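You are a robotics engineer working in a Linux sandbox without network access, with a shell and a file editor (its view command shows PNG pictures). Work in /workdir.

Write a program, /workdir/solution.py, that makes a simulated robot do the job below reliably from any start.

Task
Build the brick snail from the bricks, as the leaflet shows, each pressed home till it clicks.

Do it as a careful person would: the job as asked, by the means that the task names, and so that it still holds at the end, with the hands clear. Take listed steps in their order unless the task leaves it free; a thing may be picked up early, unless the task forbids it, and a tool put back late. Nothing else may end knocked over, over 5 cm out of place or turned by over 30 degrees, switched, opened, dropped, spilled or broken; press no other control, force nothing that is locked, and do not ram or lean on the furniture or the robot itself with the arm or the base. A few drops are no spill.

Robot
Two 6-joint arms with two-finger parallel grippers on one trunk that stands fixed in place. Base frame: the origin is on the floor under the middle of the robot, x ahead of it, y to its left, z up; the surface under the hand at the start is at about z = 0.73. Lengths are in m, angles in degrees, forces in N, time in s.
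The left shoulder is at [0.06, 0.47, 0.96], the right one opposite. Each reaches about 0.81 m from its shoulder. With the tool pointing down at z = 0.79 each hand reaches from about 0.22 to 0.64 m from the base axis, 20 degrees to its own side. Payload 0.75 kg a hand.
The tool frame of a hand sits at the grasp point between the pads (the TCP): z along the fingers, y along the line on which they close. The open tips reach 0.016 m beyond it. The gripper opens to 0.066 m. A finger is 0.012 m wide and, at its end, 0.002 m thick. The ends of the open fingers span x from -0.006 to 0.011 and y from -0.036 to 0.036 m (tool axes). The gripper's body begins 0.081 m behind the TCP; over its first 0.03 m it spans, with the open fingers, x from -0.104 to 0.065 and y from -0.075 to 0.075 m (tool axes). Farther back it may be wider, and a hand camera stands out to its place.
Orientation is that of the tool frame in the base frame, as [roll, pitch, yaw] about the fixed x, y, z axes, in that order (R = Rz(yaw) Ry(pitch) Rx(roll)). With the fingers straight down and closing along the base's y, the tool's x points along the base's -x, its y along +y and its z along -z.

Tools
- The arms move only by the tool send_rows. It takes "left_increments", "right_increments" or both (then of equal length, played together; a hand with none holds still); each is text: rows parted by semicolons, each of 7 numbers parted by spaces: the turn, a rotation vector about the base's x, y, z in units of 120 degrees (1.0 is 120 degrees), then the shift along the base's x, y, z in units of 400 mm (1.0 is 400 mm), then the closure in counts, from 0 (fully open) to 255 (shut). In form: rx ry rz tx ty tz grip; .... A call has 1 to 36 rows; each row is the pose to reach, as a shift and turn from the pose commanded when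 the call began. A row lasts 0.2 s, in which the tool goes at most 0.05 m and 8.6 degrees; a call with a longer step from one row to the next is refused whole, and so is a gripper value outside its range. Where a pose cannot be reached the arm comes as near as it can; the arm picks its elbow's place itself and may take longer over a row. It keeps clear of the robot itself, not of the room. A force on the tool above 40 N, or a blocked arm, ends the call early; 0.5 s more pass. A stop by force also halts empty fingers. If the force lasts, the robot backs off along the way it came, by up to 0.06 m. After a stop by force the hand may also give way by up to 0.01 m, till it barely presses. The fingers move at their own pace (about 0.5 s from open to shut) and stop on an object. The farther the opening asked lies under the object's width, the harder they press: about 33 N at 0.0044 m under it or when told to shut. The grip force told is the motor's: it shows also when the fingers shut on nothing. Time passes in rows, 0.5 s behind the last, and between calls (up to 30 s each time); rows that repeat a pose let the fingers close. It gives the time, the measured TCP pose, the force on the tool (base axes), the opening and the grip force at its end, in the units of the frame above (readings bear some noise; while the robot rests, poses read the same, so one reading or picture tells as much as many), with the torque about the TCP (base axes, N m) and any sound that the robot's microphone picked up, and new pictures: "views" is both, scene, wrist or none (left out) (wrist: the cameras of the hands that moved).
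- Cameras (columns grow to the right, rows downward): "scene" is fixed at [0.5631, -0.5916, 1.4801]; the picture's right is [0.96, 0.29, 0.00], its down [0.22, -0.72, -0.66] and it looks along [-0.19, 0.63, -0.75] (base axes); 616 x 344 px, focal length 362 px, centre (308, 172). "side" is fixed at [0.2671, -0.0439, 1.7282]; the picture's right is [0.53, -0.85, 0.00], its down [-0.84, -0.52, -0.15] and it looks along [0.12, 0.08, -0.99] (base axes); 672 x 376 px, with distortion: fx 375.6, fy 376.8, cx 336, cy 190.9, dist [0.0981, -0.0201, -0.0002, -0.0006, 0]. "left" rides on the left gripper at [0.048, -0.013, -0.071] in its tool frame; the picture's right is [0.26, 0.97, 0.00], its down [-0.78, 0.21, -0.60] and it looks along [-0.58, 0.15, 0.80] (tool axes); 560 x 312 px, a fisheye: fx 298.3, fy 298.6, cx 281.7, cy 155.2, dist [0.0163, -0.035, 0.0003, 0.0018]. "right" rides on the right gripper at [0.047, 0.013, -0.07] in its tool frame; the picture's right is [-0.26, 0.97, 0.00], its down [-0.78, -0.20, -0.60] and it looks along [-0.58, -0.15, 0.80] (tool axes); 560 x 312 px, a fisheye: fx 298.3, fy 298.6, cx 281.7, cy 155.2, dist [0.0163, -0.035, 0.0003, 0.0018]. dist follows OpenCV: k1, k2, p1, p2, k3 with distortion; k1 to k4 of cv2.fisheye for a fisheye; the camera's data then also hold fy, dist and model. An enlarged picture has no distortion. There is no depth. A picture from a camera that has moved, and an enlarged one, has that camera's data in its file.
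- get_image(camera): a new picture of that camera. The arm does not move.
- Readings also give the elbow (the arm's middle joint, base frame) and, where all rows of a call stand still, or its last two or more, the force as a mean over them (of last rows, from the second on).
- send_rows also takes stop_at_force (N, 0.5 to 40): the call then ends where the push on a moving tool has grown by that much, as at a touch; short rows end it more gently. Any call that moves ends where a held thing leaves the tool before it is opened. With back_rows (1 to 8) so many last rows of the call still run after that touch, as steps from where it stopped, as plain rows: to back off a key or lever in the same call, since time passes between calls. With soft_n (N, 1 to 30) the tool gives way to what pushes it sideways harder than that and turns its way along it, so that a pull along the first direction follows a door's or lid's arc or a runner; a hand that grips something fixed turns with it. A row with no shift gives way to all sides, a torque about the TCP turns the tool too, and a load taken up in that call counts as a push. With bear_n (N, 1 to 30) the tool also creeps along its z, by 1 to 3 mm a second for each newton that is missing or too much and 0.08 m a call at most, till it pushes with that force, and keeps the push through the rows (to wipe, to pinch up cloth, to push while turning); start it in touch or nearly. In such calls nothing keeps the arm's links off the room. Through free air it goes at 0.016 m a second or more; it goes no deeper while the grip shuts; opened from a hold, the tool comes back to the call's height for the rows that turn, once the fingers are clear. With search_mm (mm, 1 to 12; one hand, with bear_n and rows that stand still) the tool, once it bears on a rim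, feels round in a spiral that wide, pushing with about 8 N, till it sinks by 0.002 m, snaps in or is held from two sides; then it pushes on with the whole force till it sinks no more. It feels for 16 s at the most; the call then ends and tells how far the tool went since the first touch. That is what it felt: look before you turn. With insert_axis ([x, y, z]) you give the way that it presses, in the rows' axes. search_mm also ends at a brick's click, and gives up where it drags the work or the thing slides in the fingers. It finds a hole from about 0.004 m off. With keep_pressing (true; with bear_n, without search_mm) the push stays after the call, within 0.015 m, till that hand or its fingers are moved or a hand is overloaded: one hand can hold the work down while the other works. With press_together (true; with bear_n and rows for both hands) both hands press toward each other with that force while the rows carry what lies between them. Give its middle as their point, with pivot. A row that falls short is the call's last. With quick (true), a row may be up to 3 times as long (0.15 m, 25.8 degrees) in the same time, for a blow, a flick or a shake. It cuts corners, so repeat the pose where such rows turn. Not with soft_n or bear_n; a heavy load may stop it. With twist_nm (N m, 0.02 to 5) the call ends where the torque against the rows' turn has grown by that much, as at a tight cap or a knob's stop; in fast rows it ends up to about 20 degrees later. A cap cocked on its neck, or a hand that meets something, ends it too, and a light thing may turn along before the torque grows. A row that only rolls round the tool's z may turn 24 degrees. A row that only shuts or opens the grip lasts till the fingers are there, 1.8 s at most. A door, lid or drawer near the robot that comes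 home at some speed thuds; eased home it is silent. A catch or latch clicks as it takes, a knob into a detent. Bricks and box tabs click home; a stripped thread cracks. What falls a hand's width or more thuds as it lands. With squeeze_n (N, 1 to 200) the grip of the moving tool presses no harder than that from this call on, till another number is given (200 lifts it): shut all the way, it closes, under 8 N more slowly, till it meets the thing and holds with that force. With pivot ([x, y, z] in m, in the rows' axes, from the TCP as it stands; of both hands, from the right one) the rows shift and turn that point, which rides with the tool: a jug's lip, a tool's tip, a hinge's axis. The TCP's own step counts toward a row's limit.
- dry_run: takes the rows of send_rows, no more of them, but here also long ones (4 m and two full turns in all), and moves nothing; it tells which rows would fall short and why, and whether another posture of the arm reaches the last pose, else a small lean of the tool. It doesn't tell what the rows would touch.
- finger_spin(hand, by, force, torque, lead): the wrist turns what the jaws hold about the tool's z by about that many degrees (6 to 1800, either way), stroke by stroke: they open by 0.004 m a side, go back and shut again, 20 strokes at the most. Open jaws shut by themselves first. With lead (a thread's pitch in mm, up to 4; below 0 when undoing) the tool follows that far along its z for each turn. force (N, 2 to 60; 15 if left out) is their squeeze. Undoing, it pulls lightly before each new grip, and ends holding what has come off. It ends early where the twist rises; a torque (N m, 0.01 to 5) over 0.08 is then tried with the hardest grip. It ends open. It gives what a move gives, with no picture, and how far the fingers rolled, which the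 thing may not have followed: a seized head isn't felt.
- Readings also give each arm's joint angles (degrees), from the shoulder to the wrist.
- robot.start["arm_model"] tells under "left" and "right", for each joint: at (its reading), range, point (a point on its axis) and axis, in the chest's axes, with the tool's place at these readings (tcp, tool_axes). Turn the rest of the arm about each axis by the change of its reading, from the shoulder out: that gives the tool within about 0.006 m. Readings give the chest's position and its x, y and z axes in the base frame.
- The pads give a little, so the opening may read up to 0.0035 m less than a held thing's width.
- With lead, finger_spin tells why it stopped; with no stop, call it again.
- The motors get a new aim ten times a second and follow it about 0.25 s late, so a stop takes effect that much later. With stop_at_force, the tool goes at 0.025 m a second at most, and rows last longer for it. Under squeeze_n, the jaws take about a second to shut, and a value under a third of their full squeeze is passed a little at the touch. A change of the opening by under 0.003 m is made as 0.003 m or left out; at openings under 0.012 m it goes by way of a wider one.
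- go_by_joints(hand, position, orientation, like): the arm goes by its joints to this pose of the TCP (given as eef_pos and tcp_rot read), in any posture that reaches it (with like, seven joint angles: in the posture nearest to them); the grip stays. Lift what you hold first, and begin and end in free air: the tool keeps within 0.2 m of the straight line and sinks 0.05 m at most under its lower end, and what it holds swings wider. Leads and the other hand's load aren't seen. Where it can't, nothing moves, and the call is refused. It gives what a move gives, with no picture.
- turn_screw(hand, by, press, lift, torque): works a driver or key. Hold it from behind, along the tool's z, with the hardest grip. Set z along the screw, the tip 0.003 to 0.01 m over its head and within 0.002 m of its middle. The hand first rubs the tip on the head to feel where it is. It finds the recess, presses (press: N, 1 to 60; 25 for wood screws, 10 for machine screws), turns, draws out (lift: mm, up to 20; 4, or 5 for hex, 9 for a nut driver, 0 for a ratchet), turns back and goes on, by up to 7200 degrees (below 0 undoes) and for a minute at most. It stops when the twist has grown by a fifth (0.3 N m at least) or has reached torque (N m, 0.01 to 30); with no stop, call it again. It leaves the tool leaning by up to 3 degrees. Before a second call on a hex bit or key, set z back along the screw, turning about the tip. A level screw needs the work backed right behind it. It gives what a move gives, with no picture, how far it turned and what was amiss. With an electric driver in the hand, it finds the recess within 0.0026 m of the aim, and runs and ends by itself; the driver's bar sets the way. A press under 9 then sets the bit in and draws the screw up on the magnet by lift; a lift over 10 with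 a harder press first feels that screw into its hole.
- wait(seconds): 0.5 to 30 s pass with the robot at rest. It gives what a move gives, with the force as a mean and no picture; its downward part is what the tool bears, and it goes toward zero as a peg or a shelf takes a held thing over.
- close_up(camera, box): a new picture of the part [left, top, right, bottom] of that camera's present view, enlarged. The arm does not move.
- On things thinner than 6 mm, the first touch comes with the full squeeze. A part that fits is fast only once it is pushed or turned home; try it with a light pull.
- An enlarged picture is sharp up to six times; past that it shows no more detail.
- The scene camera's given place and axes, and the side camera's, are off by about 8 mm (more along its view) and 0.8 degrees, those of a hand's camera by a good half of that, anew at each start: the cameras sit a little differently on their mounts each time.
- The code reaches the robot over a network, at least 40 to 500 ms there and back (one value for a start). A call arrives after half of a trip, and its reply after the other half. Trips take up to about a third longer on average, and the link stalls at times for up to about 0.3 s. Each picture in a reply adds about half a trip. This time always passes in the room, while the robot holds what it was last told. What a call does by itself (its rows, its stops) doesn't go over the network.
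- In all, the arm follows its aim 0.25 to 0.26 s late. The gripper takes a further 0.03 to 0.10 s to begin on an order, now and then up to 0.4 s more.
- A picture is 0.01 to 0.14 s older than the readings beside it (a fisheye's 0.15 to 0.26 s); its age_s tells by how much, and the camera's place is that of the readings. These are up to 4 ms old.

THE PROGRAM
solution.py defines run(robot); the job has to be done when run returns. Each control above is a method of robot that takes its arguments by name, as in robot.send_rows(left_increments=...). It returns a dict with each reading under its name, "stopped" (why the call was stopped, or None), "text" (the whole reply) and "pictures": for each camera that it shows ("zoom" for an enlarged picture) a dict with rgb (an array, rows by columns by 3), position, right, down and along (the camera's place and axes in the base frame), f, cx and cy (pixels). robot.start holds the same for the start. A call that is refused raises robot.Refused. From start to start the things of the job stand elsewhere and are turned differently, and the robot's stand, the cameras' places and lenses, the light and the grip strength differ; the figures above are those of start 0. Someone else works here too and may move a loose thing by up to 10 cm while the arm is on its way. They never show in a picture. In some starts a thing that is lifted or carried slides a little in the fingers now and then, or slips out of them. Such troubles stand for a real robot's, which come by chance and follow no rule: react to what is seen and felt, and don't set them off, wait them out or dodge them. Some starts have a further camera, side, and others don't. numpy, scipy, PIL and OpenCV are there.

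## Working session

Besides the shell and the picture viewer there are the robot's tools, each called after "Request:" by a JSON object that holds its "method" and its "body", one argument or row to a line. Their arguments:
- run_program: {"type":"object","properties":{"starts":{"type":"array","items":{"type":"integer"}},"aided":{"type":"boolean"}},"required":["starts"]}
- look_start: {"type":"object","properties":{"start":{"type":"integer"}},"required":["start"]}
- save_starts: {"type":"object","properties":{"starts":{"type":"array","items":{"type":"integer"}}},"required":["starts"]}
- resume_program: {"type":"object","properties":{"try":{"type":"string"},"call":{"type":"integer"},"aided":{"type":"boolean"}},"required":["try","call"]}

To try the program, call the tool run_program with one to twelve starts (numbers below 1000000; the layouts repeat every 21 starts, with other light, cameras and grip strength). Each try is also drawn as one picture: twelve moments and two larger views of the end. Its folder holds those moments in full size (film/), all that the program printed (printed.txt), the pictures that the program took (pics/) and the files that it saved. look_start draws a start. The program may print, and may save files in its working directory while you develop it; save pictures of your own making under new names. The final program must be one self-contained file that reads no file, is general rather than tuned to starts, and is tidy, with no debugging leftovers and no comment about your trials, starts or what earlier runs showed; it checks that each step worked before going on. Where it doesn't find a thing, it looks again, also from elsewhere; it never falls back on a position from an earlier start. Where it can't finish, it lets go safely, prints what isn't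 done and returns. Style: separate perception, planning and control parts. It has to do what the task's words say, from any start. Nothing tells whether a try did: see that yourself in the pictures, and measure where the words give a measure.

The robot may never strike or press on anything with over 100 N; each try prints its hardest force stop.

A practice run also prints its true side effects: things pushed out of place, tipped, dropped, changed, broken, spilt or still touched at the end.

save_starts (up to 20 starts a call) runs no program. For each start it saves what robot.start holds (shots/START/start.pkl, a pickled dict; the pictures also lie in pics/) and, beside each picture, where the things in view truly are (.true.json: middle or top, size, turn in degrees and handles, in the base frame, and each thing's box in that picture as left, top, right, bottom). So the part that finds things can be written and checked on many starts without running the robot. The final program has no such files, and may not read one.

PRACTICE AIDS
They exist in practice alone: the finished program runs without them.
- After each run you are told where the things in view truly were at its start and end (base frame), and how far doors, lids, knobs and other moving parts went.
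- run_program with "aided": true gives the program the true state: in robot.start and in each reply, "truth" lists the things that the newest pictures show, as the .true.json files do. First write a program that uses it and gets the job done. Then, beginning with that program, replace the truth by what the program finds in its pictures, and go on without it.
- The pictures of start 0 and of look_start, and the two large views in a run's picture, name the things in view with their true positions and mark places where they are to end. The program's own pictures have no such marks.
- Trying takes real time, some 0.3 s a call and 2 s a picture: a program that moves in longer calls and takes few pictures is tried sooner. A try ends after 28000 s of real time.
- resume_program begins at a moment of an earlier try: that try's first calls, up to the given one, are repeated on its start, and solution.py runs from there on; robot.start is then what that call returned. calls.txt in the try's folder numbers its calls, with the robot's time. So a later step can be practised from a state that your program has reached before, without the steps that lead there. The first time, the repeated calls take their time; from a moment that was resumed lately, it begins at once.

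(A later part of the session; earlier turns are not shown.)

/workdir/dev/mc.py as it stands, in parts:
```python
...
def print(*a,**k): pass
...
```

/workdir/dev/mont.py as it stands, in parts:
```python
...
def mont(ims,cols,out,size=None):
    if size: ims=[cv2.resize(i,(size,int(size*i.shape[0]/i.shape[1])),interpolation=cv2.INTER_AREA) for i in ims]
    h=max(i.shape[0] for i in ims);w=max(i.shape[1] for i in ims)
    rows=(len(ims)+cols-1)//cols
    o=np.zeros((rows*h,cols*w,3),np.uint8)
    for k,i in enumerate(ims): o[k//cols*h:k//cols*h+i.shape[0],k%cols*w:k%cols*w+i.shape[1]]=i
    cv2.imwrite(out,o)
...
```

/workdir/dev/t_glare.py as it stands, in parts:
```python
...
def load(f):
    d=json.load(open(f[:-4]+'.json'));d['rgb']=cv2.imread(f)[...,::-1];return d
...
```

Request:
{"method": "run_program", "body": {
  "starts": [400,401,402,403,404,405,406,407,408,409,410,411]
}}

```text
start 400: the program ran to its end; ended at 1484 s after 758 calls; force stops 0; side effects: none; picture: runs/054_start400/film.png
truly, at the start (base frame, m): green base plate middle [0.568, -0.123, 0.735], turned 92.0 degrees; yellow two-by-two sloped brick middle [0.662, -0.291, 0.742], turned 77.0 degrees; yellow two-by-four brick middle [0.668, -0.082, 0.742], turned -105.0 degrees; yellow two-by-four brick middle [0.43, -0.187, 0.742], turned 171.0 degrees; red two-by-three brick middle [0.489, 0.082, 0.742], turned -102.0 degrees; white two-by-three brick middle [0.362, -0.398, 0.742], turned -130.0 degrees; yellow two-by-two brick middle [0.405, 0.152, 0.742], turned -26.0 degrees; white two-by-two brick middle [0.466, -0.08, 0.742], turned 76.0 degrees; blue two-by-four brick middle [0.504, -0.38, 0.742], turned -96.0 degrees; red two-by-two sloped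 brick middle [0.593, -0.261, 0.742], turned 100.0 degrees; white two-by-two brick middle [0.66, -0.364, 0.742], turned 121.0 degrees; red two-by-two sloped brick middle [0.676, 0.225, 0.742], turned -43.0 degrees; yellow two-by-three brick middle [0.394, -0.093, 0.742], turned 119.0 degrees; black round brick middle [0.526, 0.19, 0.742], turned 80.0 degrees; black round brick middle [0.466, 0.019, 0.742], turned -179.0 degrees; sticker middle [0.531, 0.325, 0.805], turned -90.0 degrees
truly, at the end (base frame, m): green base plate middle [0.513, -0.277, 0.735], turned 92.0 degrees; yellow two-by-two sloped brick middle [0.511, -0.213, 0.748], turned 92.0 degrees; yellow two-by-four brick middle [0.513, -0.261, 0.748], turned -88.0 degrees; yellow two-by-four brick middle [0.515, -0.325, 0.748], turned -88.0 degrees; red two-by-three brick middle [0.512, -0.237, 0.767], turned -88.0 degrees; white two-by-three brick middle [0.514, -0.285, 0.767], turned -88.0 degrees; yellow two-by-two brick middle [0.516, -0.341, 0.767], turned 2.0 degrees; white two-by-two brick middle [0.511, -0.229, 0.786], turned 92.0 degrees; blue two-by-four brick middle [0.513, -0.277, 0.786], turned -88.0 degrees; red two-by-two sloped brick middle [0.511, -0.229, 0.806], turned 92.0 degrees; white two-by-two brick middle [0.513, -0.261, 0.806], turned -178.0 degrees; red two-by-two sloped brick middle [0.514, -0.293, 0.806], turned -87.0 degrees; yellow two-by-three brick middle [0.516, -0.349, 0.786], turned 92.0 degrees; black round brick middle [0.525, -0.365, 0.806], turned -2.0 degrees; black round brick middle [0.509, -0.365, 0.806], turned 98.0 degrees; gift box right front ear middle [0.377, 0.52, 0.731], turned to -0.0 degrees (shut 90.0, open 0.0)
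truly, parts that move: gift box right front ear turns from 90 (shut) to 0 (open) degrees: -0 at the start, -0 to -0 on the way, -0 at the end; gift box front wall turns from 90 (shut) to 0 (open) degrees: 0 at the start, 0 to 0 on the way, 0 at the end
Setback with the black round: the black round is not where it was seen.
The snail is built; every brick clicked and was seen in its place.

start 401: the program ran to its end; ended at 895 s after 540 calls; force stops 0; side effects: none; picture: runs/054_start401/film.png
truly, at the start (base frame, m): green base plate middle [0.506, -0.18, 0.735], turned -179.0 degrees; yellow two-by-two sloped brick middle [0.336, -0.029, 0.742], turned 118.0 degrees; yellow two-by-four brick middle [0.489, 0.13, 0.742], turned 43.0 degrees; yellow two-by-four brick middle [0.357, -0.214, 0.742], turned 174.0 degrees; red two-by-three brick middle [0.456, -0.067, 0.742], turned -32.0 degrees; white two-by-three brick middle [0.363, -0.354, 0.742], turned 89.0 degrees; yellow two-by-two brick middle [0.327, 0.205, 0.742], turned 167.0 degrees; white two-by-two brick middle [0.625, 0.14, 0.742], turned -104.0 degrees; blue two-by-four brick middle [0.491, -0.399, 0.742], turned -163.0 degrees; red two-by-two sloped brick middle [0.577, -0.295, 0.742], turned 103.0 degrees; white two-by-two brick middle [0.446, -0.335, 0.742], turned 65.0 degrees; red two-by-two sloped brick middle [0.417, 0.032, 0.742], turned 161.0 degrees; yellow two-by-three brick middle [0.329, 0.055, 0.742], turned 88.0 degrees; black round brick middle [0.49, 0.216, 0.742], turned 34.0 degrees; black round brick middle [0.542, -0.096, 0.742], turned -21.0 degrees; sticker middle [0.481, 0.325, 0.805], turned -90.0 degrees
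truly, at the end (base frame, m): green base plate middle [0.457, -0.211, 0.735], turned -179.0 degrees; yellow two-by-two sloped brick middle [0.521, -0.21, 0.748], turned 1.0 degrees; yellow two-by-four brick middle [0.473, -0.21, 0.748], turned -179.0 degrees; yellow two-by-four brick middle [0.409, -0.211, 0.748], turned -179.0 degrees; red two-by-three brick middle [0.497, -0.21, 0.767], turned 1.0 degrees; white two-by-three brick middle [0.449, -0.211, 0.767], turned 1.0 degrees; yellow two-by-two brick middle [0.393, -0.211, 0.767], turned 91.0 degrees; white two-by-two brick middle [0.473, -0.21, 0.806], turned -180.0 degrees; blue two-by-four brick middle [0.457, -0.211, 0.787], turned -180.0 degrees; red two-by-two sloped brick middle [0.505, -0.21, 0.806], turned 1.0 degrees; white two-by-two brick middle [0.505, -0.21, 0.787], turned 1.0 degrees; red two-by-two sloped brick middle [0.441, -0.211, 0.806], turned -180.0 degrees; yellow two-by-three brick middle [0.385, -0.211, 0.786], turned 1.0 degrees; black round brick middle [0.369, -0.22, 0.806], turned 79.0 degrees; black round brick middle [0.369, -0.204, 0.806], turned 33.0 degrees; sticker middle [0.481, 0.325, 0.805], turned -90.0 degrees
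truly, parts that move: gift box front wall turns from 90 (shut) to 0 (open) degrees: 0 at the start, 0 to 0 on the way, 0 at the end; gift box right front ear turns from 90 (shut) to 0 (open) degrees: -0 at the start, -0 to -0 on the way, -0 at the end
The snail is built; every brick clicked and was seen in its place.

start 402: the program ran to its end; ended at 1145 s after 709 calls; force stops 0; side effects: none; picture: runs/054_start402/film.png
truly, at the start (base frame, m): green base plate middle [0.522, 0.095, 0.735], turned -103.0 degrees; yellow two-by-two sloped brick middle [0.446, -0.209, 0.742], turned 150.0 degrees; yellow two-by-four brick middle [0.305, 0.237, 0.742], turned -2.0 degrees; yellow two-by-four brick middle [0.288, -0.066, 0.742], turned -57.0 degrees; red two-by-three brick middle [0.312, 0.176, 0.742], turned -71.0 degrees; white two-by-three brick middle [0.261, -0.212, 0.742], turned 31.0 degrees; yellow two-by-two brick middle [0.612, 0.256, 0.742], turned -157.0 degrees; white two-by-two brick middle [0.443, 0.289, 0.742], turned 110.0 degrees; blue two-by-four brick middle [0.364, -0.168, 0.742], turned -161.0 degrees; red two-by-two sloped brick middle [0.507, -0.285, 0.742], turned 68.0 degrees; white two-by-two brick middle [0.404, -0.066, 0.742], turned -26.0 degrees; red two-by-two sloped brick middle [0.309, 0.293, 0.742], turned -166.0 degrees; yellow two-by-three brick middle [0.4, 0.073, 0.742], turned -169.0 degrees; black round brick middle [0.361, 0.01, 0.742], turned -18.0 degrees; black round brick middle [0.26, 0.317, 0.742], turned 56.0 degrees; sticker middle [0.431, 0.475, 0.805], turned -90.0 degrees
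truly, at the end (base frame, m): green base plate middle [0.485, 0.192, 0.735], turned -103.0 degrees; yellow two-by-two sloped brick middle [0.47, 0.13, 0.748], turned -103.0 degrees; yellow two-by-four brick middle [0.495, 0.239, 0.748], turned -103.0 degrees; yellow two-by-four brick middle [0.481, 0.176, 0.748], turned -103.0 degrees; red two-by-three brick middle [0.476, 0.153, 0.767], turned -103.0 degrees; white two-by-three brick middle [0.487, 0.2, 0.767], turned 77.0 degrees; yellow two-by-two brick middle [0.499, 0.254, 0.767], turned 77.0 degrees; white two-by-two brick middle [0.474, 0.145, 0.786], turned -13.0 degrees; blue two-by-four brick middle [0.485, 0.192, 0.786], turned -103.0 degrees; red two-by-two sloped brick middle [0.488, 0.208, 0.806], turned 77.0 degrees; white two-by-two brick middle [0.481, 0.177, 0.806], turned -103.0 degrees; red two-by-two sloped brick middle [0.474, 0.145, 0.806], turned -103.0 degrees; yellow two-by-three brick middle [0.501, 0.262, 0.786], turned 77.0 degrees; black round brick middle [0.497, 0.28, 0.806], turned 31.0 degrees; black round brick middle [0.512, 0.276, 0.806], turned 68.0 degrees; sticker middle [0.431, 0.475, 0.805], turned -90.0 degrees
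truly, parts that move: gift box right front ear turns from 90 (shut) to 0 (open) degrees: -0 at the start, -0 to -0 on the way, -0 at the end
Setback with the yellow 2x4 brick: the left arm was stopped: stopped in row 7 (left hand): the held thing left the tool; the commanded pose is now the measured one.
The snail is built; every brick clicked and was seen in its place.

start 403: the program ran to its end; ended at 1016 s after 579 calls; force stops 0; side effects: none; picture: runs/054_start403/film.png
truly, at the start (base frame, m): green base plate middle [0.376, 0.054, 0.735], turned -174.0 degrees; yellow two-by-two sloped brick middle [0.56, -0.191, 0.742], turned 169.0 degrees; yellow two-by-four brick middle [0.285, 0.218, 0.742], turned -114.0 degrees; yellow two-by-four brick middle [0.467, -0.167, 0.742], turned -63.0 degrees; red two-by-three brick middle [0.436, 0.179, 0.742], turned 162.0 degrees; white two-by-three brick middle [0.469, -0.379, 0.742], turned -157.0 degrees; yellow two-by-two brick middle [0.401, 0.256, 0.742], turned -135.0 degrees; white two-by-two brick middle [0.475, -0.057, 0.742], turned 38.0 degrees; blue two-by-four brick middle [0.528, -0.289, 0.742], turned 101.0 degrees; red two-by-two sloped brick middle [0.299, -0.051, 0.742], turned 9.0 degrees; white two-by-two brick middle [0.429, -0.317, 0.742], turned -57.0 degrees; red two-by-two sloped brick middle [0.59, 0.178, 0.742], turned -174.0 degrees; yellow two-by-three brick middle [0.537, 0.017, 0.742], turned 61.0 degrees; black round brick middle [0.357, -0.068, 0.742], turned -45.0 degrees; black round brick middle [0.389, -0.128, 0.742], turned 82.0 degrees; sticker middle [0.431, 0.375, 0.805], turned -90.0 degrees
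truly, at the end (base frame, m): green base plate middle [0.375, 0.071, 0.735], turned -177.0 degrees; yellow two-by-two sloped brick middle [0.439, 0.074, 0.748], turned 3.0 degrees; yellow two-by-four brick middle [0.327, 0.068, 0.748], turned 3.0 degrees; yellow two-by-four brick middle [0.391, 0.072, 0.748], turned 3.0 degrees; red two-by-three brick middle [0.415, 0.073, 0.767], turned -177.0 degrees; white two-by-three brick middle [0.367, 0.07, 0.767], turned 3.0 degrees; yellow two-by-two brick middle [0.311, 0.067, 0.767], turned -86.0 degrees; white two-by-two brick middle [0.423, 0.073, 0.787], turned 93.0 degrees; blue two-by-four brick middle [0.375, 0.071, 0.787], turned -177.0 degrees; red two-by-two sloped brick middle [0.423, 0.073, 0.806], turned 3.0 degrees; white two-by-two brick middle [0.391, 0.072, 0.806], turned 3.0 degrees; red two-by-two sloped brick middle [0.359, 0.07, 0.806], turned -177.0 degrees; yellow two-by-three brick middle [0.303, 0.066, 0.786], turned -176.0 degrees; black round brick middle [0.286, 0.073, 0.806], turned -108.0 degrees; black round brick middle [0.287, 0.057, 0.806], turned 23.0 degrees; sticker middle [0.431, 0.375, 0.805], turned -90.0 degrees
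truly, parts that move: gift box front wall turns from 90 (shut) to 0 (open) degrees: 0 at the start, 0 to 0 on the way, 0 at the end
The snail is built; every brick clicked and was seen in its place.

start 404: the program ran to its end; ended at 923 s after 569 calls; force stops 0; side effects: none; picture: runs/054_start404/film.png
truly, at the start (base frame, m): green base plate middle [0.447, -0.08, 0.735], turned 90.0 degrees; yellow two-by-two sloped brick middle [0.416, -0.264, 0.742], turned 160.0 degrees; yellow two-by-four brick middle [0.393, 0.084, 0.742], turned 41.0 degrees; yellow two-by-four brick middle [0.539, -0.129, 0.742], turned -70.0 degrees; red two-by-three brick middle [0.479, 0.137, 0.742], turned 156.0 degrees; white two-by-three brick middle [0.331, -0.015, 0.742], turned 13.0 degrees; yellow two-by-two brick middle [0.294, 0.163, 0.742], turned -163.0 degrees; white two-by-two brick middle [0.579, 0.123, 0.742], turned -103.0 degrees; blue two-by-four brick middle [0.326, -0.181, 0.742], turned 58.0 degrees; red two-by-two sloped brick middle [0.502, -0.229, 0.742], turned -106.0 degrees; white two-by-two brick middle [0.322, -0.261, 0.742], turned 163.0 degrees; red two-by-two sloped brick middle [0.425, 0.204, 0.742], turned -75.0 degrees; yellow two-by-three brick middle [0.351, 0.267, 0.742], turned 55.0 degrees; black round brick middle [0.272, 0.078, 0.742], turned 85.0 degrees; black round brick middle [0.475, 0.046, 0.742], turned -95.0 degrees; sticker middle [0.431, 0.375, 0.805], turned -90.0 degrees
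truly, at the end (base frame, m): green base plate middle [0.391, -0.147, 0.735], turned 88.0 degrees; yellow two-by-two sloped brick middle [0.393, -0.083, 0.748], turned 88.0 degrees; yellow two-by-four brick middle [0.392, -0.131, 0.748], turned -92.0 degrees; yellow two-by-four brick middle [0.39, -0.195, 0.748], turned -92.0 degrees; red two-by-three brick middle [0.392, -0.107, 0.767], turned 88.0 degrees; white two-by-three brick middle [0.391, -0.155, 0.767], turned 88.0 degrees; yellow two-by-two brick middle [0.389, -0.211, 0.767], turned -92.0 degrees; white two-by-two brick middle [0.392, -0.132, 0.806], turned -92.0 degrees; blue two-by-four brick middle [0.391, -0.147, 0.786], turned 88.0 degrees; red two-by-two sloped brick middle [0.393, -0.1, 0.806], turned 88.0 degrees; white two-by-two brick middle [0.393, -0.1, 0.786], turned 178.0 degrees; red two-by-two sloped brick middle [0.391, -0.164, 0.806], turned -92.0 degrees; yellow two-by-three brick middle [0.389, -0.22, 0.787], turned 88.0 degrees; black round brick middle [0.38, -0.236, 0.806], turned 25.0 degrees; black round brick middle [0.396, -0.236, 0.806], turned -168.0 degrees; sticker middle [0.431, 0.375, 0.805], turned -90.0 degrees
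truly, parts that move: gift box front wall turns from 90 (shut) to 0 (open) degrees: 0 at the start, 0 to 0 on the way, 0 at the end
The snail is built; every brick clicked and was seen in its place.

start 405: the program ran to its end; ended at 919 s after 569 calls; force stops 0; side effects: none; picture: runs/054_start405/film.png
truly, at the start (base frame, m): green base plate middle [0.381, -0.056, 0.735], turned 100.0 degrees; yellow two-by-two sloped brick middle [0.495, -0.076, 0.742], turned 85.0 degrees; yellow two-by-four brick middle [0.544, 0.161, 0.742], turned -85.0 degrees; yellow two-by-four brick middle [0.509, -0.185, 0.742], turned 110.0 degrees; red two-by-three brick middle [0.252, 0.104, 0.742], turned 93.0 degrees; white two-by-three brick middle [0.32, -0.261, 0.742], turned 125.0 degrees; yellow two-by-two brick middle [0.286, 0.27, 0.742], turned 24.0 degrees; white two-by-two brick middle [0.368, 0.102, 0.742], turned 63.0 degrees; blue two-by-four brick middle [0.228, -0.233, 0.742], turned 34.0 degrees; red two-by-two sloped brick middle [0.39, -0.213, 0.742], turned 95.0 degrees; white two-by-two brick middle [0.251, -0.311, 0.742], turned 26.0 degrees; red two-by-two sloped brick middle [0.374, 0.164, 0.742], turned -60.0 degrees; yellow two-by-three brick middle [0.407, 0.3, 0.742], turned -5.0 degrees; black round brick middle [0.259, 0.368, 0.742], turned 141.0 degrees; black round brick middle [0.253, -0.03, 0.742], turned 122.0 degrees; sticker middle [0.381, 0.425, 0.805], turned -90.0 degrees
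truly, at the end (base frame, m): green base plate middle [0.347, -0.084, 0.735], turned 99.0 degrees; yellow two-by-two sloped brick middle [0.337, -0.021, 0.748], turned 99.0 degrees; yellow two-by-four brick middle [0.344, -0.069, 0.748], turned -81.0 degrees; yellow two-by-four brick middle [0.354, -0.132, 0.748], turned 99.0 degrees; red two-by-three brick middle [0.341, -0.045, 0.767], turned 99.0 degrees; white two-by-three brick middle [0.348, -0.092, 0.767], turned 99.0 degrees; yellow two-by-two brick middle [0.357, -0.148, 0.767], turned 99.0 degrees; white two-by-two brick middle [0.344, -0.069, 0.806], turned -81.0 degrees; blue two-by-four brick middle [0.347, -0.085, 0.787], turned 99.0 degrees; red two-by-two sloped brick middle [0.339, -0.037, 0.806], turned 99.0 degrees; white two-by-two brick middle [0.339, -0.037, 0.787], turned 99.0 degrees; red two-by-two sloped brick middle [0.349, -0.1, 0.806], turned -81.0 degrees; yellow two-by-three brick middle [0.358, -0.156, 0.786], turned 99.0 degrees; black round brick middle [0.368, -0.17, 0.806], turned 81.0 degrees; black round brick middle [0.353, -0.173, 0.806], turned 121.0 degrees; sticker middle [0.381, 0.425, 0.805], turned -90.0 degrees
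truly, parts that move: gift box front wall turns from 90 (shut) to 0 (open) degrees: 0 at the start, 0 to 0 on the way, 0 at the end
The snail is built; every brick clicked and was seen in its place.

start 406: the program ran to its end; ended at 1172 s after 620 calls; force stops 0; side effects: none; picture: runs/054_start406/film.png
truly, at the start (base frame, m): green base plate middle [0.46, 0.011, 0.735], turned -174.0 degrees; yellow two-by-two sloped brick middle [0.319, -0.123, 0.742], turned -53.0 degrees; yellow two-by-four brick middle [0.521, 0.167, 0.742], turned 74.0 degrees; yellow two-by-four brick middle [0.606, -0.231, 0.742], turned 164.0 degrees; red two-by-three brick middle [0.32, 0.434, 0.742], turned 143.0 degrees; white two-by-three brick middle [0.616, -0.111, 0.742], turned -106.0 degrees; yellow two-by-two brick middle [0.619, 0.196, 0.742], turned 118.0 degrees; white two-by-two brick middle [0.533, 0.343, 0.742], turned 133.0 degrees; blue two-by-four brick middle [0.494, -0.122, 0.742], turned -67.0 degrees; red two-by-two sloped brick middle [0.314, 0.052, 0.742], turned -151.0 degrees; white two-by-two brick middle [0.418, -0.125, 0.742], turned 149.0 degrees; red two-by-two sloped brick middle [0.516, 0.407, 0.742], turned -41.0 degrees; yellow two-by-three brick middle [0.316, 0.155, 0.742], turned -27.0 degrees; black round brick middle [0.737, 0.402, 0.742], turned 57.0 degrees; black round brick middle [0.585, 0.303, 0.742], turned 52.0 degrees
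truly, at the end (base frame, m): green base plate middle [0.43, 0.15, 0.735], turned -161.0 degrees; yellow two-by-two sloped brick middle [0.49, 0.171, 0.748], turned 19.0 degrees; yellow two-by-four brick middle [0.385, 0.134, 0.748], turned -161.0 degrees; yellow two-by-four brick middle [0.445, 0.155, 0.748], turned 19.0 degrees; red two-by-three brick middle [0.467, 0.163, 0.767], turned -161.0 degrees; white two-by-three brick middle [0.422, 0.147, 0.767], turned 19.0 degrees; yellow two-by-two brick middle [0.369, 0.129, 0.767], turned -161.0 degrees; white two-by-two brick middle [0.475, 0.166, 0.786], turned -161.0 degrees; blue two-by-four brick middle [0.43, 0.15, 0.786], turned 19.0 degrees; red two-by-two sloped brick middle [0.475, 0.166, 0.806], turned 19.0 degrees; white two-by-two brick middle [0.445, 0.155, 0.806], turned -161.0 degrees; red two-by-two sloped brick middle [0.415, 0.145, 0.806], turned -161.0 degrees; yellow two-by-three brick middle [0.362, 0.126, 0.786], turned 19.0 degrees; black round brick middle [0.349, 0.113, 0.806], turned 4.0 degrees; black round brick middle [0.344, 0.128, 0.806], turned 2.0 degrees; sticker middle [0.481, 0.525, 0.805], turned -90.0 degrees
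truly, parts that move: gift box right front ear turns from 90 (shut) to 0 (open) degrees: -0 at the start, -0 to -0 on the way, -0 at the end
The snail is built; every brick clicked and was seen in its place.

start 407: the program ran to its end; ended at 1002 s after 604 calls; force stops 0; side effects: none; picture: runs/054_start407/film.png
truly, at the start (base frame, m): green base plate middle [0.424, -0.16, 0.735], turned -93.0 degrees; yellow two-by-two sloped brick middle [0.252, -0.399, 0.742], turned -126.0 degrees; yellow two-by-four brick middle [0.259, -0.186, 0.742], turned 82.0 degrees; yellow two-by-four brick middle [0.533, -0.301, 0.742], turned -61.0 degrees; red two-by-three brick middle [0.405, 0.122, 0.742], turned 34.0 degrees; white two-by-three brick middle [0.37, -0.43, 0.742], turned -36.0 degrees; yellow two-by-two brick middle [0.528, -0.066, 0.742], turned 86.0 degrees; white two-by-two brick middle [0.544, -0.009, 0.742], turned -36.0 degrees; blue two-by-four brick middle [0.293, -0.289, 0.742], turned 147.0 degrees; red two-by-two sloped brick middle [0.289, -0.09, 0.742], turned -73.0 degrees; white two-by-two brick middle [0.323, -0.214, 0.742], turned -65.0 degrees; red two-by-two sloped brick middle [0.246, -0.026, 0.742], turned 92.0 degrees; yellow two-by-three brick middle [0.614, 0.107, 0.742], turned 37.0 degrees; black round brick middle [0.272, 0.055, 0.742], turned -81.0 degrees; black round brick middle [0.541, 0.083, 0.742], turned -65.0 degrees; sticker middle [0.381, 0.275, 0.805], turned -90.0 degrees
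truly, at the end (base frame, m): green base plate middle [0.407, -0.165, 0.735], turned -95.0 degrees; yellow two-by-two sloped brick middle [0.413, -0.102, 0.748], turned 85.0 degrees; yellow two-by-four brick middle [0.408, -0.149, 0.748], turned 85.0 degrees; yellow two-by-four brick middle [0.403, -0.213, 0.748], turned 85.0 degrees; red two-by-three brick middle [0.411, -0.126, 0.767], turned 85.0 degrees; white two-by-three brick middle [0.406, -0.173, 0.767], turned 85.0 degrees; yellow two-by-two brick middle [0.401, -0.229, 0.767], turned 85.0 degrees; white two-by-two brick middle [0.408, -0.15, 0.806], turned -5.0 degrees; blue two-by-four brick middle [0.407, -0.165, 0.787], turned -95.0 degrees; red two-by-two sloped brick middle [0.411, -0.118, 0.806], turned 85.0 degrees; white two-by-two brick middle [0.411, -0.118, 0.786], turned -5.0 degrees; red two-by-two sloped brick middle [0.406, -0.181, 0.806], turned -95.0 degrees; yellow two-by-three brick middle [0.4, -0.237, 0.787], turned 85.0 degrees; black round brick middle [0.391, -0.253, 0.806], turned -163.0 degrees; black round brick middle [0.407, -0.254, 0.806], turned -158.0 degrees; sticker middle [0.381, 0.275, 0.805], turned -90.0 degrees
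truly, parts that move: gift box left front ear turns from 90 (shut) to 0 (open) degrees: -0 at the start, -0 to -0 on the way, -0 at the end
Setback with the white 2x2 brick: the white 2x2 brick is not where it was seen.
The snail is built; every brick clicked and was seen in its place.

start 408: the program ran to its end; ended at 3353 s after 1074 calls; force stops 1, the hardest at 41 N; side effects: none; picture: runs/054_start408/film.png
truly, at the start (base frame, m): green base plate middle [0.491, 0.039, 0.735], turned 164.0 degrees; yellow two-by-two sloped brick middle [0.328, 0.11, 0.742], turned -66.0 degrees; yellow two-by-four brick middle [0.406, 0.21, 0.742], turned -171.0 degrees; yellow two-by-four brick middle [0.56, -0.159, 0.742], turned -83.0 degrees; red two-by-three brick middle [0.446, -0.164, 0.742], turned 129.0 degrees; white two-by-three brick middle [0.329, -0.237, 0.742], turned 76.0 degrees; yellow two-by-two brick middle [0.389, 0.349, 0.742], turned 86.0 degrees; white two-by-two brick middle [0.316, 0.285, 0.742], turned 132.0 degrees; blue two-by-four brick middle [0.447, -0.332, 0.742], turned 7.0 degrees; red two-by-two sloped brick middle [0.373, -0.096, 0.742], turned -90.0 degrees; white two-by-two brick middle [0.569, -0.277, 0.742], turned -33.0 degrees; red two-by-two sloped brick middle [0.578, 0.162, 0.742], turned -3.0 degrees; yellow two-by-three brick middle [0.332, 0.205, 0.742], turned -179.0 degrees; black round brick middle [0.625, 0.3, 0.742], turned 144.0 degrees; black round brick middle [0.324, 0.043, 0.742], turned -162.0 degrees; sticker middle [0.481, 0.425, 0.805], turned -90.0 degrees
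truly, at the end (base frame, m): green base plate middle [0.398, 0.139, 0.735], turned -157.0 degrees; yellow two-by-two sloped brick middle [0.457, 0.164, 0.748], turned 23.0 degrees; yellow two-by-four brick middle [0.354, 0.12, 0.748], turned 23.0 degrees; yellow two-by-four brick middle [0.413, 0.145, 0.748], turned 23.0 degrees; red two-by-three brick middle [0.435, 0.154, 0.767], turned -157.0 degrees; white two-by-three brick middle [0.391, 0.136, 0.767], turned -157.0 degrees; yellow two-by-two brick middle [0.339, 0.114, 0.767], turned -67.0 degrees; white two-by-two brick middle [0.442, 0.157, 0.786], turned -157.0 degrees; blue two-by-four brick middle [0.398, 0.139, 0.786], turned -157.0 degrees; red two-by-two sloped brick middle [0.383, 0.133, 0.806], turned -157.0 degrees; white two-by-two brick middle [0.413, 0.145, 0.806], turned 23.0 degrees; red two-by-two sloped brick middle [0.442, 0.157, 0.806], turned 23.0 degrees; yellow two-by-three brick middle [0.331, 0.111, 0.786], turned 23.0 degrees; black round brick middle [0.313, 0.112, 0.806], turned 74.0 degrees; black round brick middle [0.568, -0.09, 0.738], turned -39.0 degrees; sticker middle [0.481, 0.425, 0.805], turned -90.0 degrees
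truly, parts that move: gift box front wall turns from 90 (shut) to 0 (open) degrees: 0 at the start, 0 to 0 on the way, 0 at the end
Setback with the yellow 2x4 brick: the green plate is not where it was seen.
Setback with the black round: the black round is not on its studs.
Setback with the black round: the plate is not where it was seen.
Setback with the black round: the left arm was stopped: stopped in row 9 (left hand): the force on the tool passed its limit at 41 N (the readings are from after the stop); the commanded pose is now the measured one.
Setback with the black round: no loose black round is to be seen.
Setback with the black round: no loose black round is to be seen.
Setback with the black round: the black round cannot be taken where it lies.
Setback with the black round: no loose black round is to be seen.
Setback with the black round: no loose black round is to be seen.
Setback with the black round: the black round cannot be taken where it lies.
Setback with the black round: no loose black round is to be seen.
Setback with the black round: the black round cannot be taken where it lies.
Stopped: the black round could not be set.
Not done: the black round of layer 4 is not set.

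start 409: the program ran to its end; ended at 1040 s after 623 calls; force stops 0; side effects: none; picture: runs/054_start409/film.png
truly, at the start (base frame, m): green base plate middle [0.36, -0.075, 0.735], turned -84.0 degrees; yellow two-by-two sloped brick middle [0.473, -0.109, 0.742], turned -15.0 degrees; yellow two-by-four brick middle [0.514, 0.079, 0.742], turned -151.0 degrees; yellow two-by-four brick middle [0.284, -0.292, 0.742], turned -48.0 degrees; red two-by-three brick middle [0.326, 0.122, 0.742], turned -169.0 degrees; white two-by-three brick middle [0.543, -0.245, 0.742], turned 129.0 degrees; yellow two-by-two brick middle [0.544, -0.029, 0.742], turned -89.0 degrees; white two-by-two brick middle [0.405, 0.321, 0.742], turned 128.0 degrees; blue two-by-four brick middle [0.401, -0.23, 0.742], turned 78.0 degrees; red two-by-two sloped brick middle [0.538, -0.118, 0.742], turned -174.0 degrees; white two-by-two brick middle [0.464, -0.277, 0.742], turned -147.0 degrees; red two-by-two sloped brick middle [0.513, 0.169, 0.742], turned -111.0 degrees; yellow two-by-three brick middle [0.339, 0.222, 0.742], turned -69.0 degrees; black round brick middle [0.396, 0.235, 0.742], turned -158.0 degrees; black round brick middle [0.49, 0.295, 0.742], turned -104.0 degrees; sticker middle [0.431, 0.425, 0.805], turned -90.0 degrees
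truly, at the end (base frame, m): green base plate middle [0.346, -0.088, 0.735], turned -84.0 degrees; yellow two-by-two sloped brick middle [0.34, -0.024, 0.748], turned 96.0 degrees; yellow two-by-four brick middle [0.344, -0.072, 0.748], turned -84.0 degrees; yellow two-by-four brick middle [0.351, -0.136, 0.748], turned 96.0 degrees; red two-by-three brick middle [0.342, -0.048, 0.767], turned -84.0 degrees; white two-by-three brick middle [0.347, -0.096, 0.767], turned -84.0 degrees; yellow two-by-two brick middle [0.352, -0.152, 0.767], turned 6.0 degrees; white two-by-two brick middle [0.344, -0.072, 0.806], turned 96.0 degrees; blue two-by-four brick middle [0.346, -0.088, 0.787], turned 96.0 degrees; red two-by-two sloped brick middle [0.341, -0.04, 0.806], turned 96.0 degrees; white two-by-two brick middle [0.341, -0.04, 0.786], turned -84.0 degrees; red two-by-two sloped brick middle [0.347, -0.104, 0.806], turned -84.0 degrees; yellow two-by-three brick middle [0.353, -0.16, 0.787], turned 96.0 degrees; black round brick middle [0.346, -0.177, 0.806], turned 115.0 degrees; black round brick middle [0.362, -0.175, 0.806], turned 148.0 degrees; sticker middle [0.431, 0.425, 0.805], turned -90.0 degrees
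truly, parts that move: gift box right front ear turns from 90 (shut) to 0 (open) degrees: -0 at the start, -0 to -0 on the way, -0 at the end
Setback with the red 2x3 brick: the red 2x3 brick is not where it was seen.
The snail is built; every brick clicked and was seen in its place.

start 410: the program ran to its end; ended at 1028 s after 564 calls; force stops 0; side effects: none; picture: runs/054_start410/film.png
truly, at the start (base frame, m): green base plate middle [0.468, 0.063, 0.735], turned -120.0 degrees; yellow two-by-two sloped brick middle [0.541, -0.195, 0.742], turned -89.0 degrees; yellow two-by-four brick middle [0.296, 0.114, 0.742], turned -172.0 degrees; yellow two-by-four brick middle [0.434, -0.186, 0.742], turned -48.0 degrees; red two-by-three brick middle [0.314, 0.332, 0.742], turned 26.0 degrees; white two-by-three brick middle [0.21, -0.195, 0.742], turned -175.0 degrees; yellow two-by-two brick middle [0.288, 0.199, 0.742], turned 23.0 degrees; white two-by-two brick middle [0.257, 0.006, 0.742], turned -131.0 degrees; blue two-by-four brick middle [0.313, -0.168, 0.742], turned 151.0 degrees; red two-by-two sloped brick middle [0.225, -0.094, 0.742], turned -20.0 degrees; white two-by-two brick middle [0.438, -0.093, 0.742], turned 159.0 degrees; red two-by-two sloped brick middle [0.522, 0.29, 0.742], turned -28.0 degrees; yellow two-by-three brick middle [0.464, 0.33, 0.742], turned 90.0 degrees; black round brick middle [0.28, 0.06, 0.742], turned 116.0 degrees; black round brick middle [0.55, 0.226, 0.742], turned 55.0 degrees; sticker middle [0.381, 0.475, 0.805], turned -90.0 degrees
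truly, at the end (base frame, m): green base plate middle [0.403, 0.125, 0.735], turned -118.0 degrees; yellow two-by-two sloped brick middle [0.373, 0.068, 0.748], turned -118.0 degrees; yellow two-by-four brick middle [0.425, 0.168, 0.748], turned 62.0 degrees; yellow two-by-four brick middle [0.395, 0.111, 0.748], turned 62.0 degrees; red two-by-three brick middle [0.384, 0.09, 0.767], turned -118.0 degrees; white two-by-three brick middle [0.406, 0.132, 0.767], turned 62.0 degrees; yellow two-by-two brick middle [0.432, 0.182, 0.767], turned -28.0 degrees; white two-by-two brick middle [0.38, 0.083, 0.786], turned 152.0 degrees; blue two-by-four brick middle [0.403, 0.125, 0.786], turned 62.0 degrees; red two-by-two sloped brick middle [0.41, 0.139, 0.806], turned 62.0 degrees; white two-by-two brick middle [0.395, 0.111, 0.806], turned 62.0 degrees; red two-by-two sloped brick middle [0.38, 0.083, 0.806], turned -118.0 degrees; yellow two-by-three brick middle [0.436, 0.189, 0.786], turned 62.0 degrees; black round brick middle [0.436, 0.207, 0.806], turned 149.0 degrees; black round brick middle [0.451, 0.199, 0.806], turned 53.0 degrees; sticker middle [0.381, 0.475, 0.805], turned -90.0 degrees
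truly, parts that move: gift box right front ear turns from 90 (shut) to 0 (open) degrees: -0 at the start, -0 to -0 on the way, -0 at the end
Setback with the yellow 2x4 brick: the yellow 2x4 brick is not where it was seen.
The snail is built; every brick clicked and was seen in its place.

start 411: the program ran to its end; ended at 1063 s after 606 calls; force stops 0; side effects: none; picture: runs/054_start411/film.png
truly, at the start (base frame, m): green base plate middle [0.401, 0.106, 0.735], turned -69.0 degrees; yellow two-by-two sloped brick middle [0.336, -0.122, 0.742], turned 124.0 degrees; yellow two-by-four brick middle [0.363, 0.335, 0.742], turned 91.0 degrees; yellow two-by-four brick middle [0.324, -0.196, 0.742], turned -109.0 degrees; red two-by-three brick middle [0.264, 0.286, 0.742], turned -26.0 degrees; white two-by-three brick middle [0.647, -0.234, 0.742], turned -59.0 degrees; yellow two-by-two brick middle [0.281, 0.355, 0.742], turned -135.0 degrees; white two-by-two brick middle [0.543, 0.056, 0.742], turned 102.0 degrees; blue two-by-four brick middle [0.513, -0.14, 0.742], turned 126.0 degrees; red two-by-two sloped brick middle [0.531, -0.237, 0.742], turned -58.0 degrees; white two-by-two brick middle [0.27, -0.273, 0.742], turned -70.0 degrees; red two-by-two sloped brick middle [0.276, 0.12, 0.742], turned -75.0 degrees; yellow two-by-three brick middle [0.511, 0.27, 0.742], turned 22.0 degrees; black round brick middle [0.575, 0.186, 0.742], turned 137.0 degrees; black round brick middle [0.426, 0.322, 0.742], turned 4.0 degrees; sticker middle [0.431, 0.475, 0.805], turned -90.0 degrees
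truly, at the end (base frame, m): green base plate middle [0.376, 0.134, 0.735], turned -70.0 degrees; yellow two-by-two sloped brick middle [0.397, 0.074, 0.748], turned -70.0 degrees; yellow two-by-four brick middle [0.359, 0.179, 0.748], turned 110.0 degrees; yellow two-by-four brick middle [0.381, 0.119, 0.748], turned -70.0 degrees; red two-by-three brick middle [0.389, 0.097, 0.767], turned -70.0 degrees; white two-by-three brick middle [0.373, 0.142, 0.767], turned -70.0 degrees; yellow two-by-two brick middle [0.354, 0.194, 0.767], turned -160.0 degrees; white two-by-two brick middle [0.392, 0.089, 0.787], turned 110.0 degrees; blue two-by-four brick middle [0.376, 0.134, 0.787], turned 110.0 degrees; red two-by-two sloped brick middle [0.37, 0.149, 0.806], turned 110.0 degrees; white two-by-two brick middle [0.381, 0.119, 0.806], turned -70.0 degrees; red two-by-two sloped brick middle [0.392, 0.089, 0.806], turned -70.0 degrees; yellow two-by-three brick middle [0.351, 0.202, 0.787], turned -70.0 degrees; black round brick middle [0.338, 0.214, 0.806], turned -177.0 degrees; black round brick middle [0.354, 0.22, 0.806], turned 57.0 degrees; sticker middle [0.431, 0.475, 0.805], turned -90.0 degrees
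truly, parts that move: gift box right front ear turns from 90 (shut) to 0 (open) degrees: -0 at the start, -0 to -0 on the way, -0 at the end
Setback with the white 2x3 brick: the white 2x3 brick is not where it was seen.
The snail is built; every brick clicked and was seen in its place.
```

View /workdir/runs/054_start408/film.png

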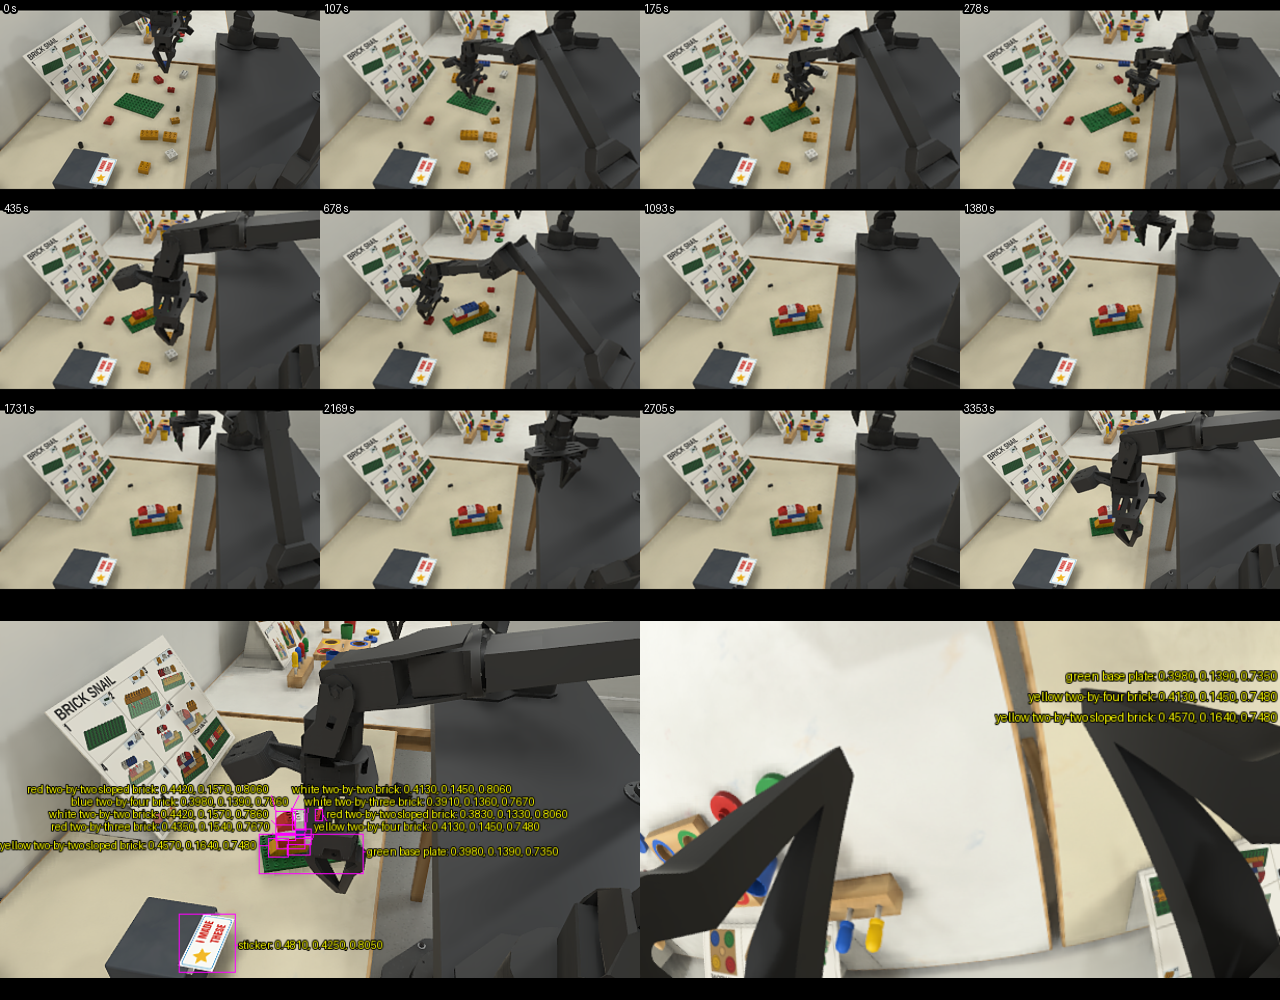

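```bash
cd /workdir; ls runs/054_start408 | head; ls runs/054_start408/pics | wc -l; sed -n '1,3p' runs/054_start408/calls.txt | cut -c1-250; grep -n "pop\|click\|thud\|force on" runs/054_start408/calls.txt | cut -c1-200 | tail -12; wc -l /tmp/mc_d.txt /tmp/mc_e.txt; grep -h "\[" /tmp/mc_d.txt /tmp/mc_e.txt | cut -c1-260; cat dev/e_res.py | head -30
```

```text
calls.txt
film
film.png
pics
printed.txt
solution.py
798
1 2.8 s send_rows
2 3.6 s go_by_joints
3 7.2 s send_rows
  160 /tmp/mc_d.txt
  160 /tmp/mc_e.txt
  320 total

import glob
def run(robot):
    t=robot.start['time']
    cks=[f for d in RES_DIRS for f in glob.glob('/workdir/runs/%s/ck_*.pkl'%d) if abs(float(f.split('ck_')[1][:-4])-t)<.06]
    log('CK',cks);job=restore(robot,cks[0]);job.hands[0].popped='044_start20' in cks[0]
    job.recover_=job.recover;first=[1]
    def rec():
        if first: first.pop()
        else: job.recover_()
    job.recover=rec
    try: job.build()
    except Unfinished as e: print(e)
    job.withdraw();job.report()
RES_DIRS='044_start20 039_start215 039_start222 038_start115 038_start111'.split()
```

```bash
cd /workdir && ls runs/054_start408/pics | sed -n '1,4p;560,563p'; cat runs/054_start408/pics/$(ls runs/054_start408/pics | grep json | sed -n 200p) | head -c 600; echo; awk '$2>900 && $2<1100 {printf "%s:%s:%s ", $1,$2,substr($4,1,2)}' runs/054_start408/calls.txt; cat dev/mont.py
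```

```text
000_left.json
000_left.png
000_right.json
000_right.png
722_zoom.png
724_zoom.json
724_zoom.png
726_zoom.json
{"position": [0.4905, 0.2351, 0.8523], "right": [0.1243, 0.9921, 0.0125], "down": [0.8052, -0.1082, 0.5831], "along": [0.5799, -0.0624, -0.8123], "f": 309.1, "cx": 283.4, "cy": 346.9, "age_s": 0.225}
531:901.0:se 532:902.6:se 533:904.0:se 534:905.6:se 535:905.7:cl 536:912.8:se 537:912.9:cl 538:914.9:se 539:915.0:cl 540:917.6:se 541:919.6:se 542:920.9:se 543:921.0:cl 544:923.4:se 545:925.2:se 546:925.3:cl 547:928.0:se 548:930.0:se 549:932.2:se 550:933.6:se 551:935.2:se 552:936.6:se 553:936.7:cl 554:938.6:se 555:944.8:se 556:944.9:cl 557:946.3:se 558:952.9:se 559:953.0:cl 560:954.7:se 561:954.8:cl 562:956.3:se 563:957.9:se 564:959.3:se 565:960.9:se 566:961.0:cl 567:966.2:se 568:966.3:cl 569:968.6:se 570:968.7:cl 571:971.3:se 572:973.1:se 573:973.2:cl 574:976.0:se 575:977.7:se 576:977.8:cl 577:980.6:se 578:982.0:se 579:983.2:se 580:984.4:se 581:985.8:se 582:987.2:se 583:988.6:se 584:990.0:se 585:991.6:se 586:992.8:se 587:994.4:se 588:995.8:se 589:995.9:cl 590:997.5:se 591:999.3:se 592:999.4:cl 593:1002.5:se 594:1008.7:se 595:1008.8:cl 596:1012.9:se 597:1018.7:se 598:1018.8:cl 599:1020.9:se 600:1021.0:cl 601:1022.8:se 602:1024.4:se 603:1025.8:se 604:1027.4:se 605:1027.5:cl 606:1029.8:se 607:1029.9:cl 608:1033.2:se 609:1037.0:se 610:1038.8:se 611:1040.6:se 612:1041.5:go 613:1041.5:cl 614:1044.7:se 615:1046.1:se 616:1047.5:se 617:1048.9:se 618:1050.5:se 619:1054.6:se 620:1058.2:se 621:1061.8:se 622:1061.9:cl 623:1062.0:cl 624:1062.2:cl 625:1062.3:cl 626:1062.5:cl 627:1062.6:cl 628:1062.8:cl 629:1062.9:cl 630:1063.2:cl 631:1093.3:cl 632:1093.5:cl 633:1093.6:cl 634:1093.8:cl 635:1094.0:cl 636:1094.2:cl 637:1094.3:cl import sys,cv2,numpy as np
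def mont(ims,cols,out,size=None):
    if size: ims=[cv2.resize(i,(size,int(size*i.shape[0]/i.shape[1])),interpolation=cv2.INTER_AREA) for i in ims]
    h=max(i.shape[0] for i in ims);w=max(i.shape[1] for i in ims)
    rows=(len(ims)+cols-1)//cols
    o=np.zeros((rows*h,cols*w,3),np.uint8)
    for k,i in enumerate(ims): o[k//cols*h:k//cols*h+i.shape[0],k%cols*w:k%cols*w+i.shape[1]]=i
    cv2.imwrite(out,o)
if __name__=='__main__':
    mont([cv2.imread(f) for f in sys.argv[4:]],int(sys.argv[2]),sys.argv[1],int(sys.argv[3]))
```

```bash
cd /workdir && python3 - <<'EOF'
import cv2,glob,json
from dev.mont import mont
ims=[]
for n in (559,561,566,568,570,573,576,589,592,595,598,600):
    f=glob.glob('runs/054_start408/pics/%03d_zoom.png'%n)
    if not f: print('no',n);continue
    im=cv2.imread(f[0]);d=json.load(open(f[0][:-4]+'.json'));print(n,d['position'])
    im=im[:, 60:520].copy();cv2.putText(im,str(n),(5,25),0,.9,(0,0,255),2);ims.append(im)
mont(ims,4,'/tmp/m.png',400)
EOF
```

```text
no 559
no 561
566 [0.4402, 0.1467, 0.9244]
no 568
no 570
no 573
no 576
no 589
no 592
no 595
no 598
no 600
```

View /tmp/m.png

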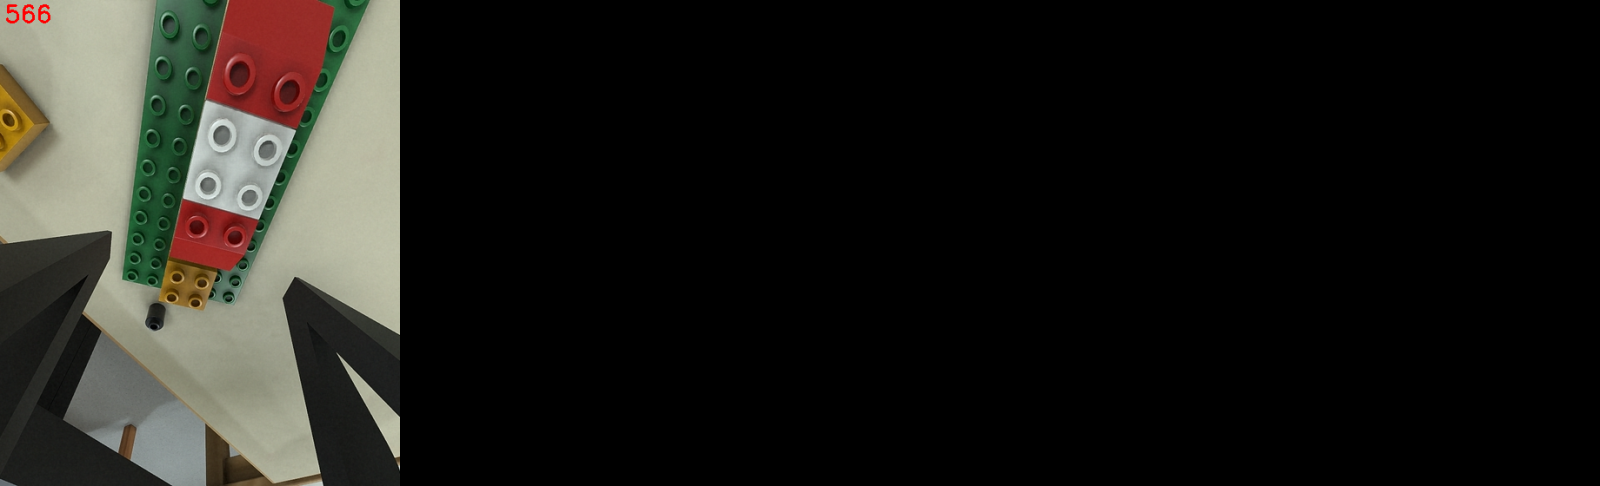

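```bash
cd /workdir && cat > dev/pics.py <<'EOF'
import cv2,glob,json,sys
sys.path.insert(0,'/workdir')
from dev.mont import mont
run=sys.argv[1];want=[int(x) for x in sys.argv[2].split(',')]
calls=[l.split() for l in open(f'/workdir/runs/{run}/calls.txt') if 'close_up' in l]
files=sorted(glob.glob(f'/workdir/runs/{run}/pics/*_zoom.png'),key=lambda f:int(f.split('/')[-1].split('_')[0]))
print(len(calls),len(files));M={int(c[0]):(f,c[1]) for c,f in zip(calls,files)};ims=[]
for n in want:
    f,t=M[n];im=cv2.imread(f);print(n,t,f.split('/')[-1],json.load(open(f[:-4]+'.json'))['position'])
    cv2.putText(im,'%d %ss'%(n,t),(5,25),0,.9,(0,0,255),2);ims.append(im)
mont(ims,4,'/tmp/m.png',400)
EOF
python3 dev/pics.py 054_start408 561,566,568,570,573,576,589,592,595,598,600,605
```

```text
395 395
561 954.8 607_zoom.png [0.3584, 0.0769, 0.8568]
566 961.0 612_zoom.png [0.3567, 0.077, 0.8612]
568 966.3 614_zoom.png [0.3102, 0.0821, 0.9403]
570 968.7 616_zoom.png [0.3104, 0.0921, 0.9072]
573 973.2 619_zoom.png [0.3103, 0.0942, 0.9089]
576 977.8 623_zoom.png [0.3102, 0.0922, 0.9072]
589 995.9 636_zoom.png [0.3142, 0.099, 0.9251]
592 999.4 639_zoom.png [0.3113, 0.1366, 0.9545]
595 1008.8 642_zoom.png [0.3701, -0.007, 0.9541]
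598 1018.8 645_zoom.png [0.3069, 0.113, 0.9432]
600 1021.0 647_zoom.png [0.3071, 0.1137, 0.9119]
605 1027.5 652_zoom.png [0.3082, 0.1148, 0.9114]
```

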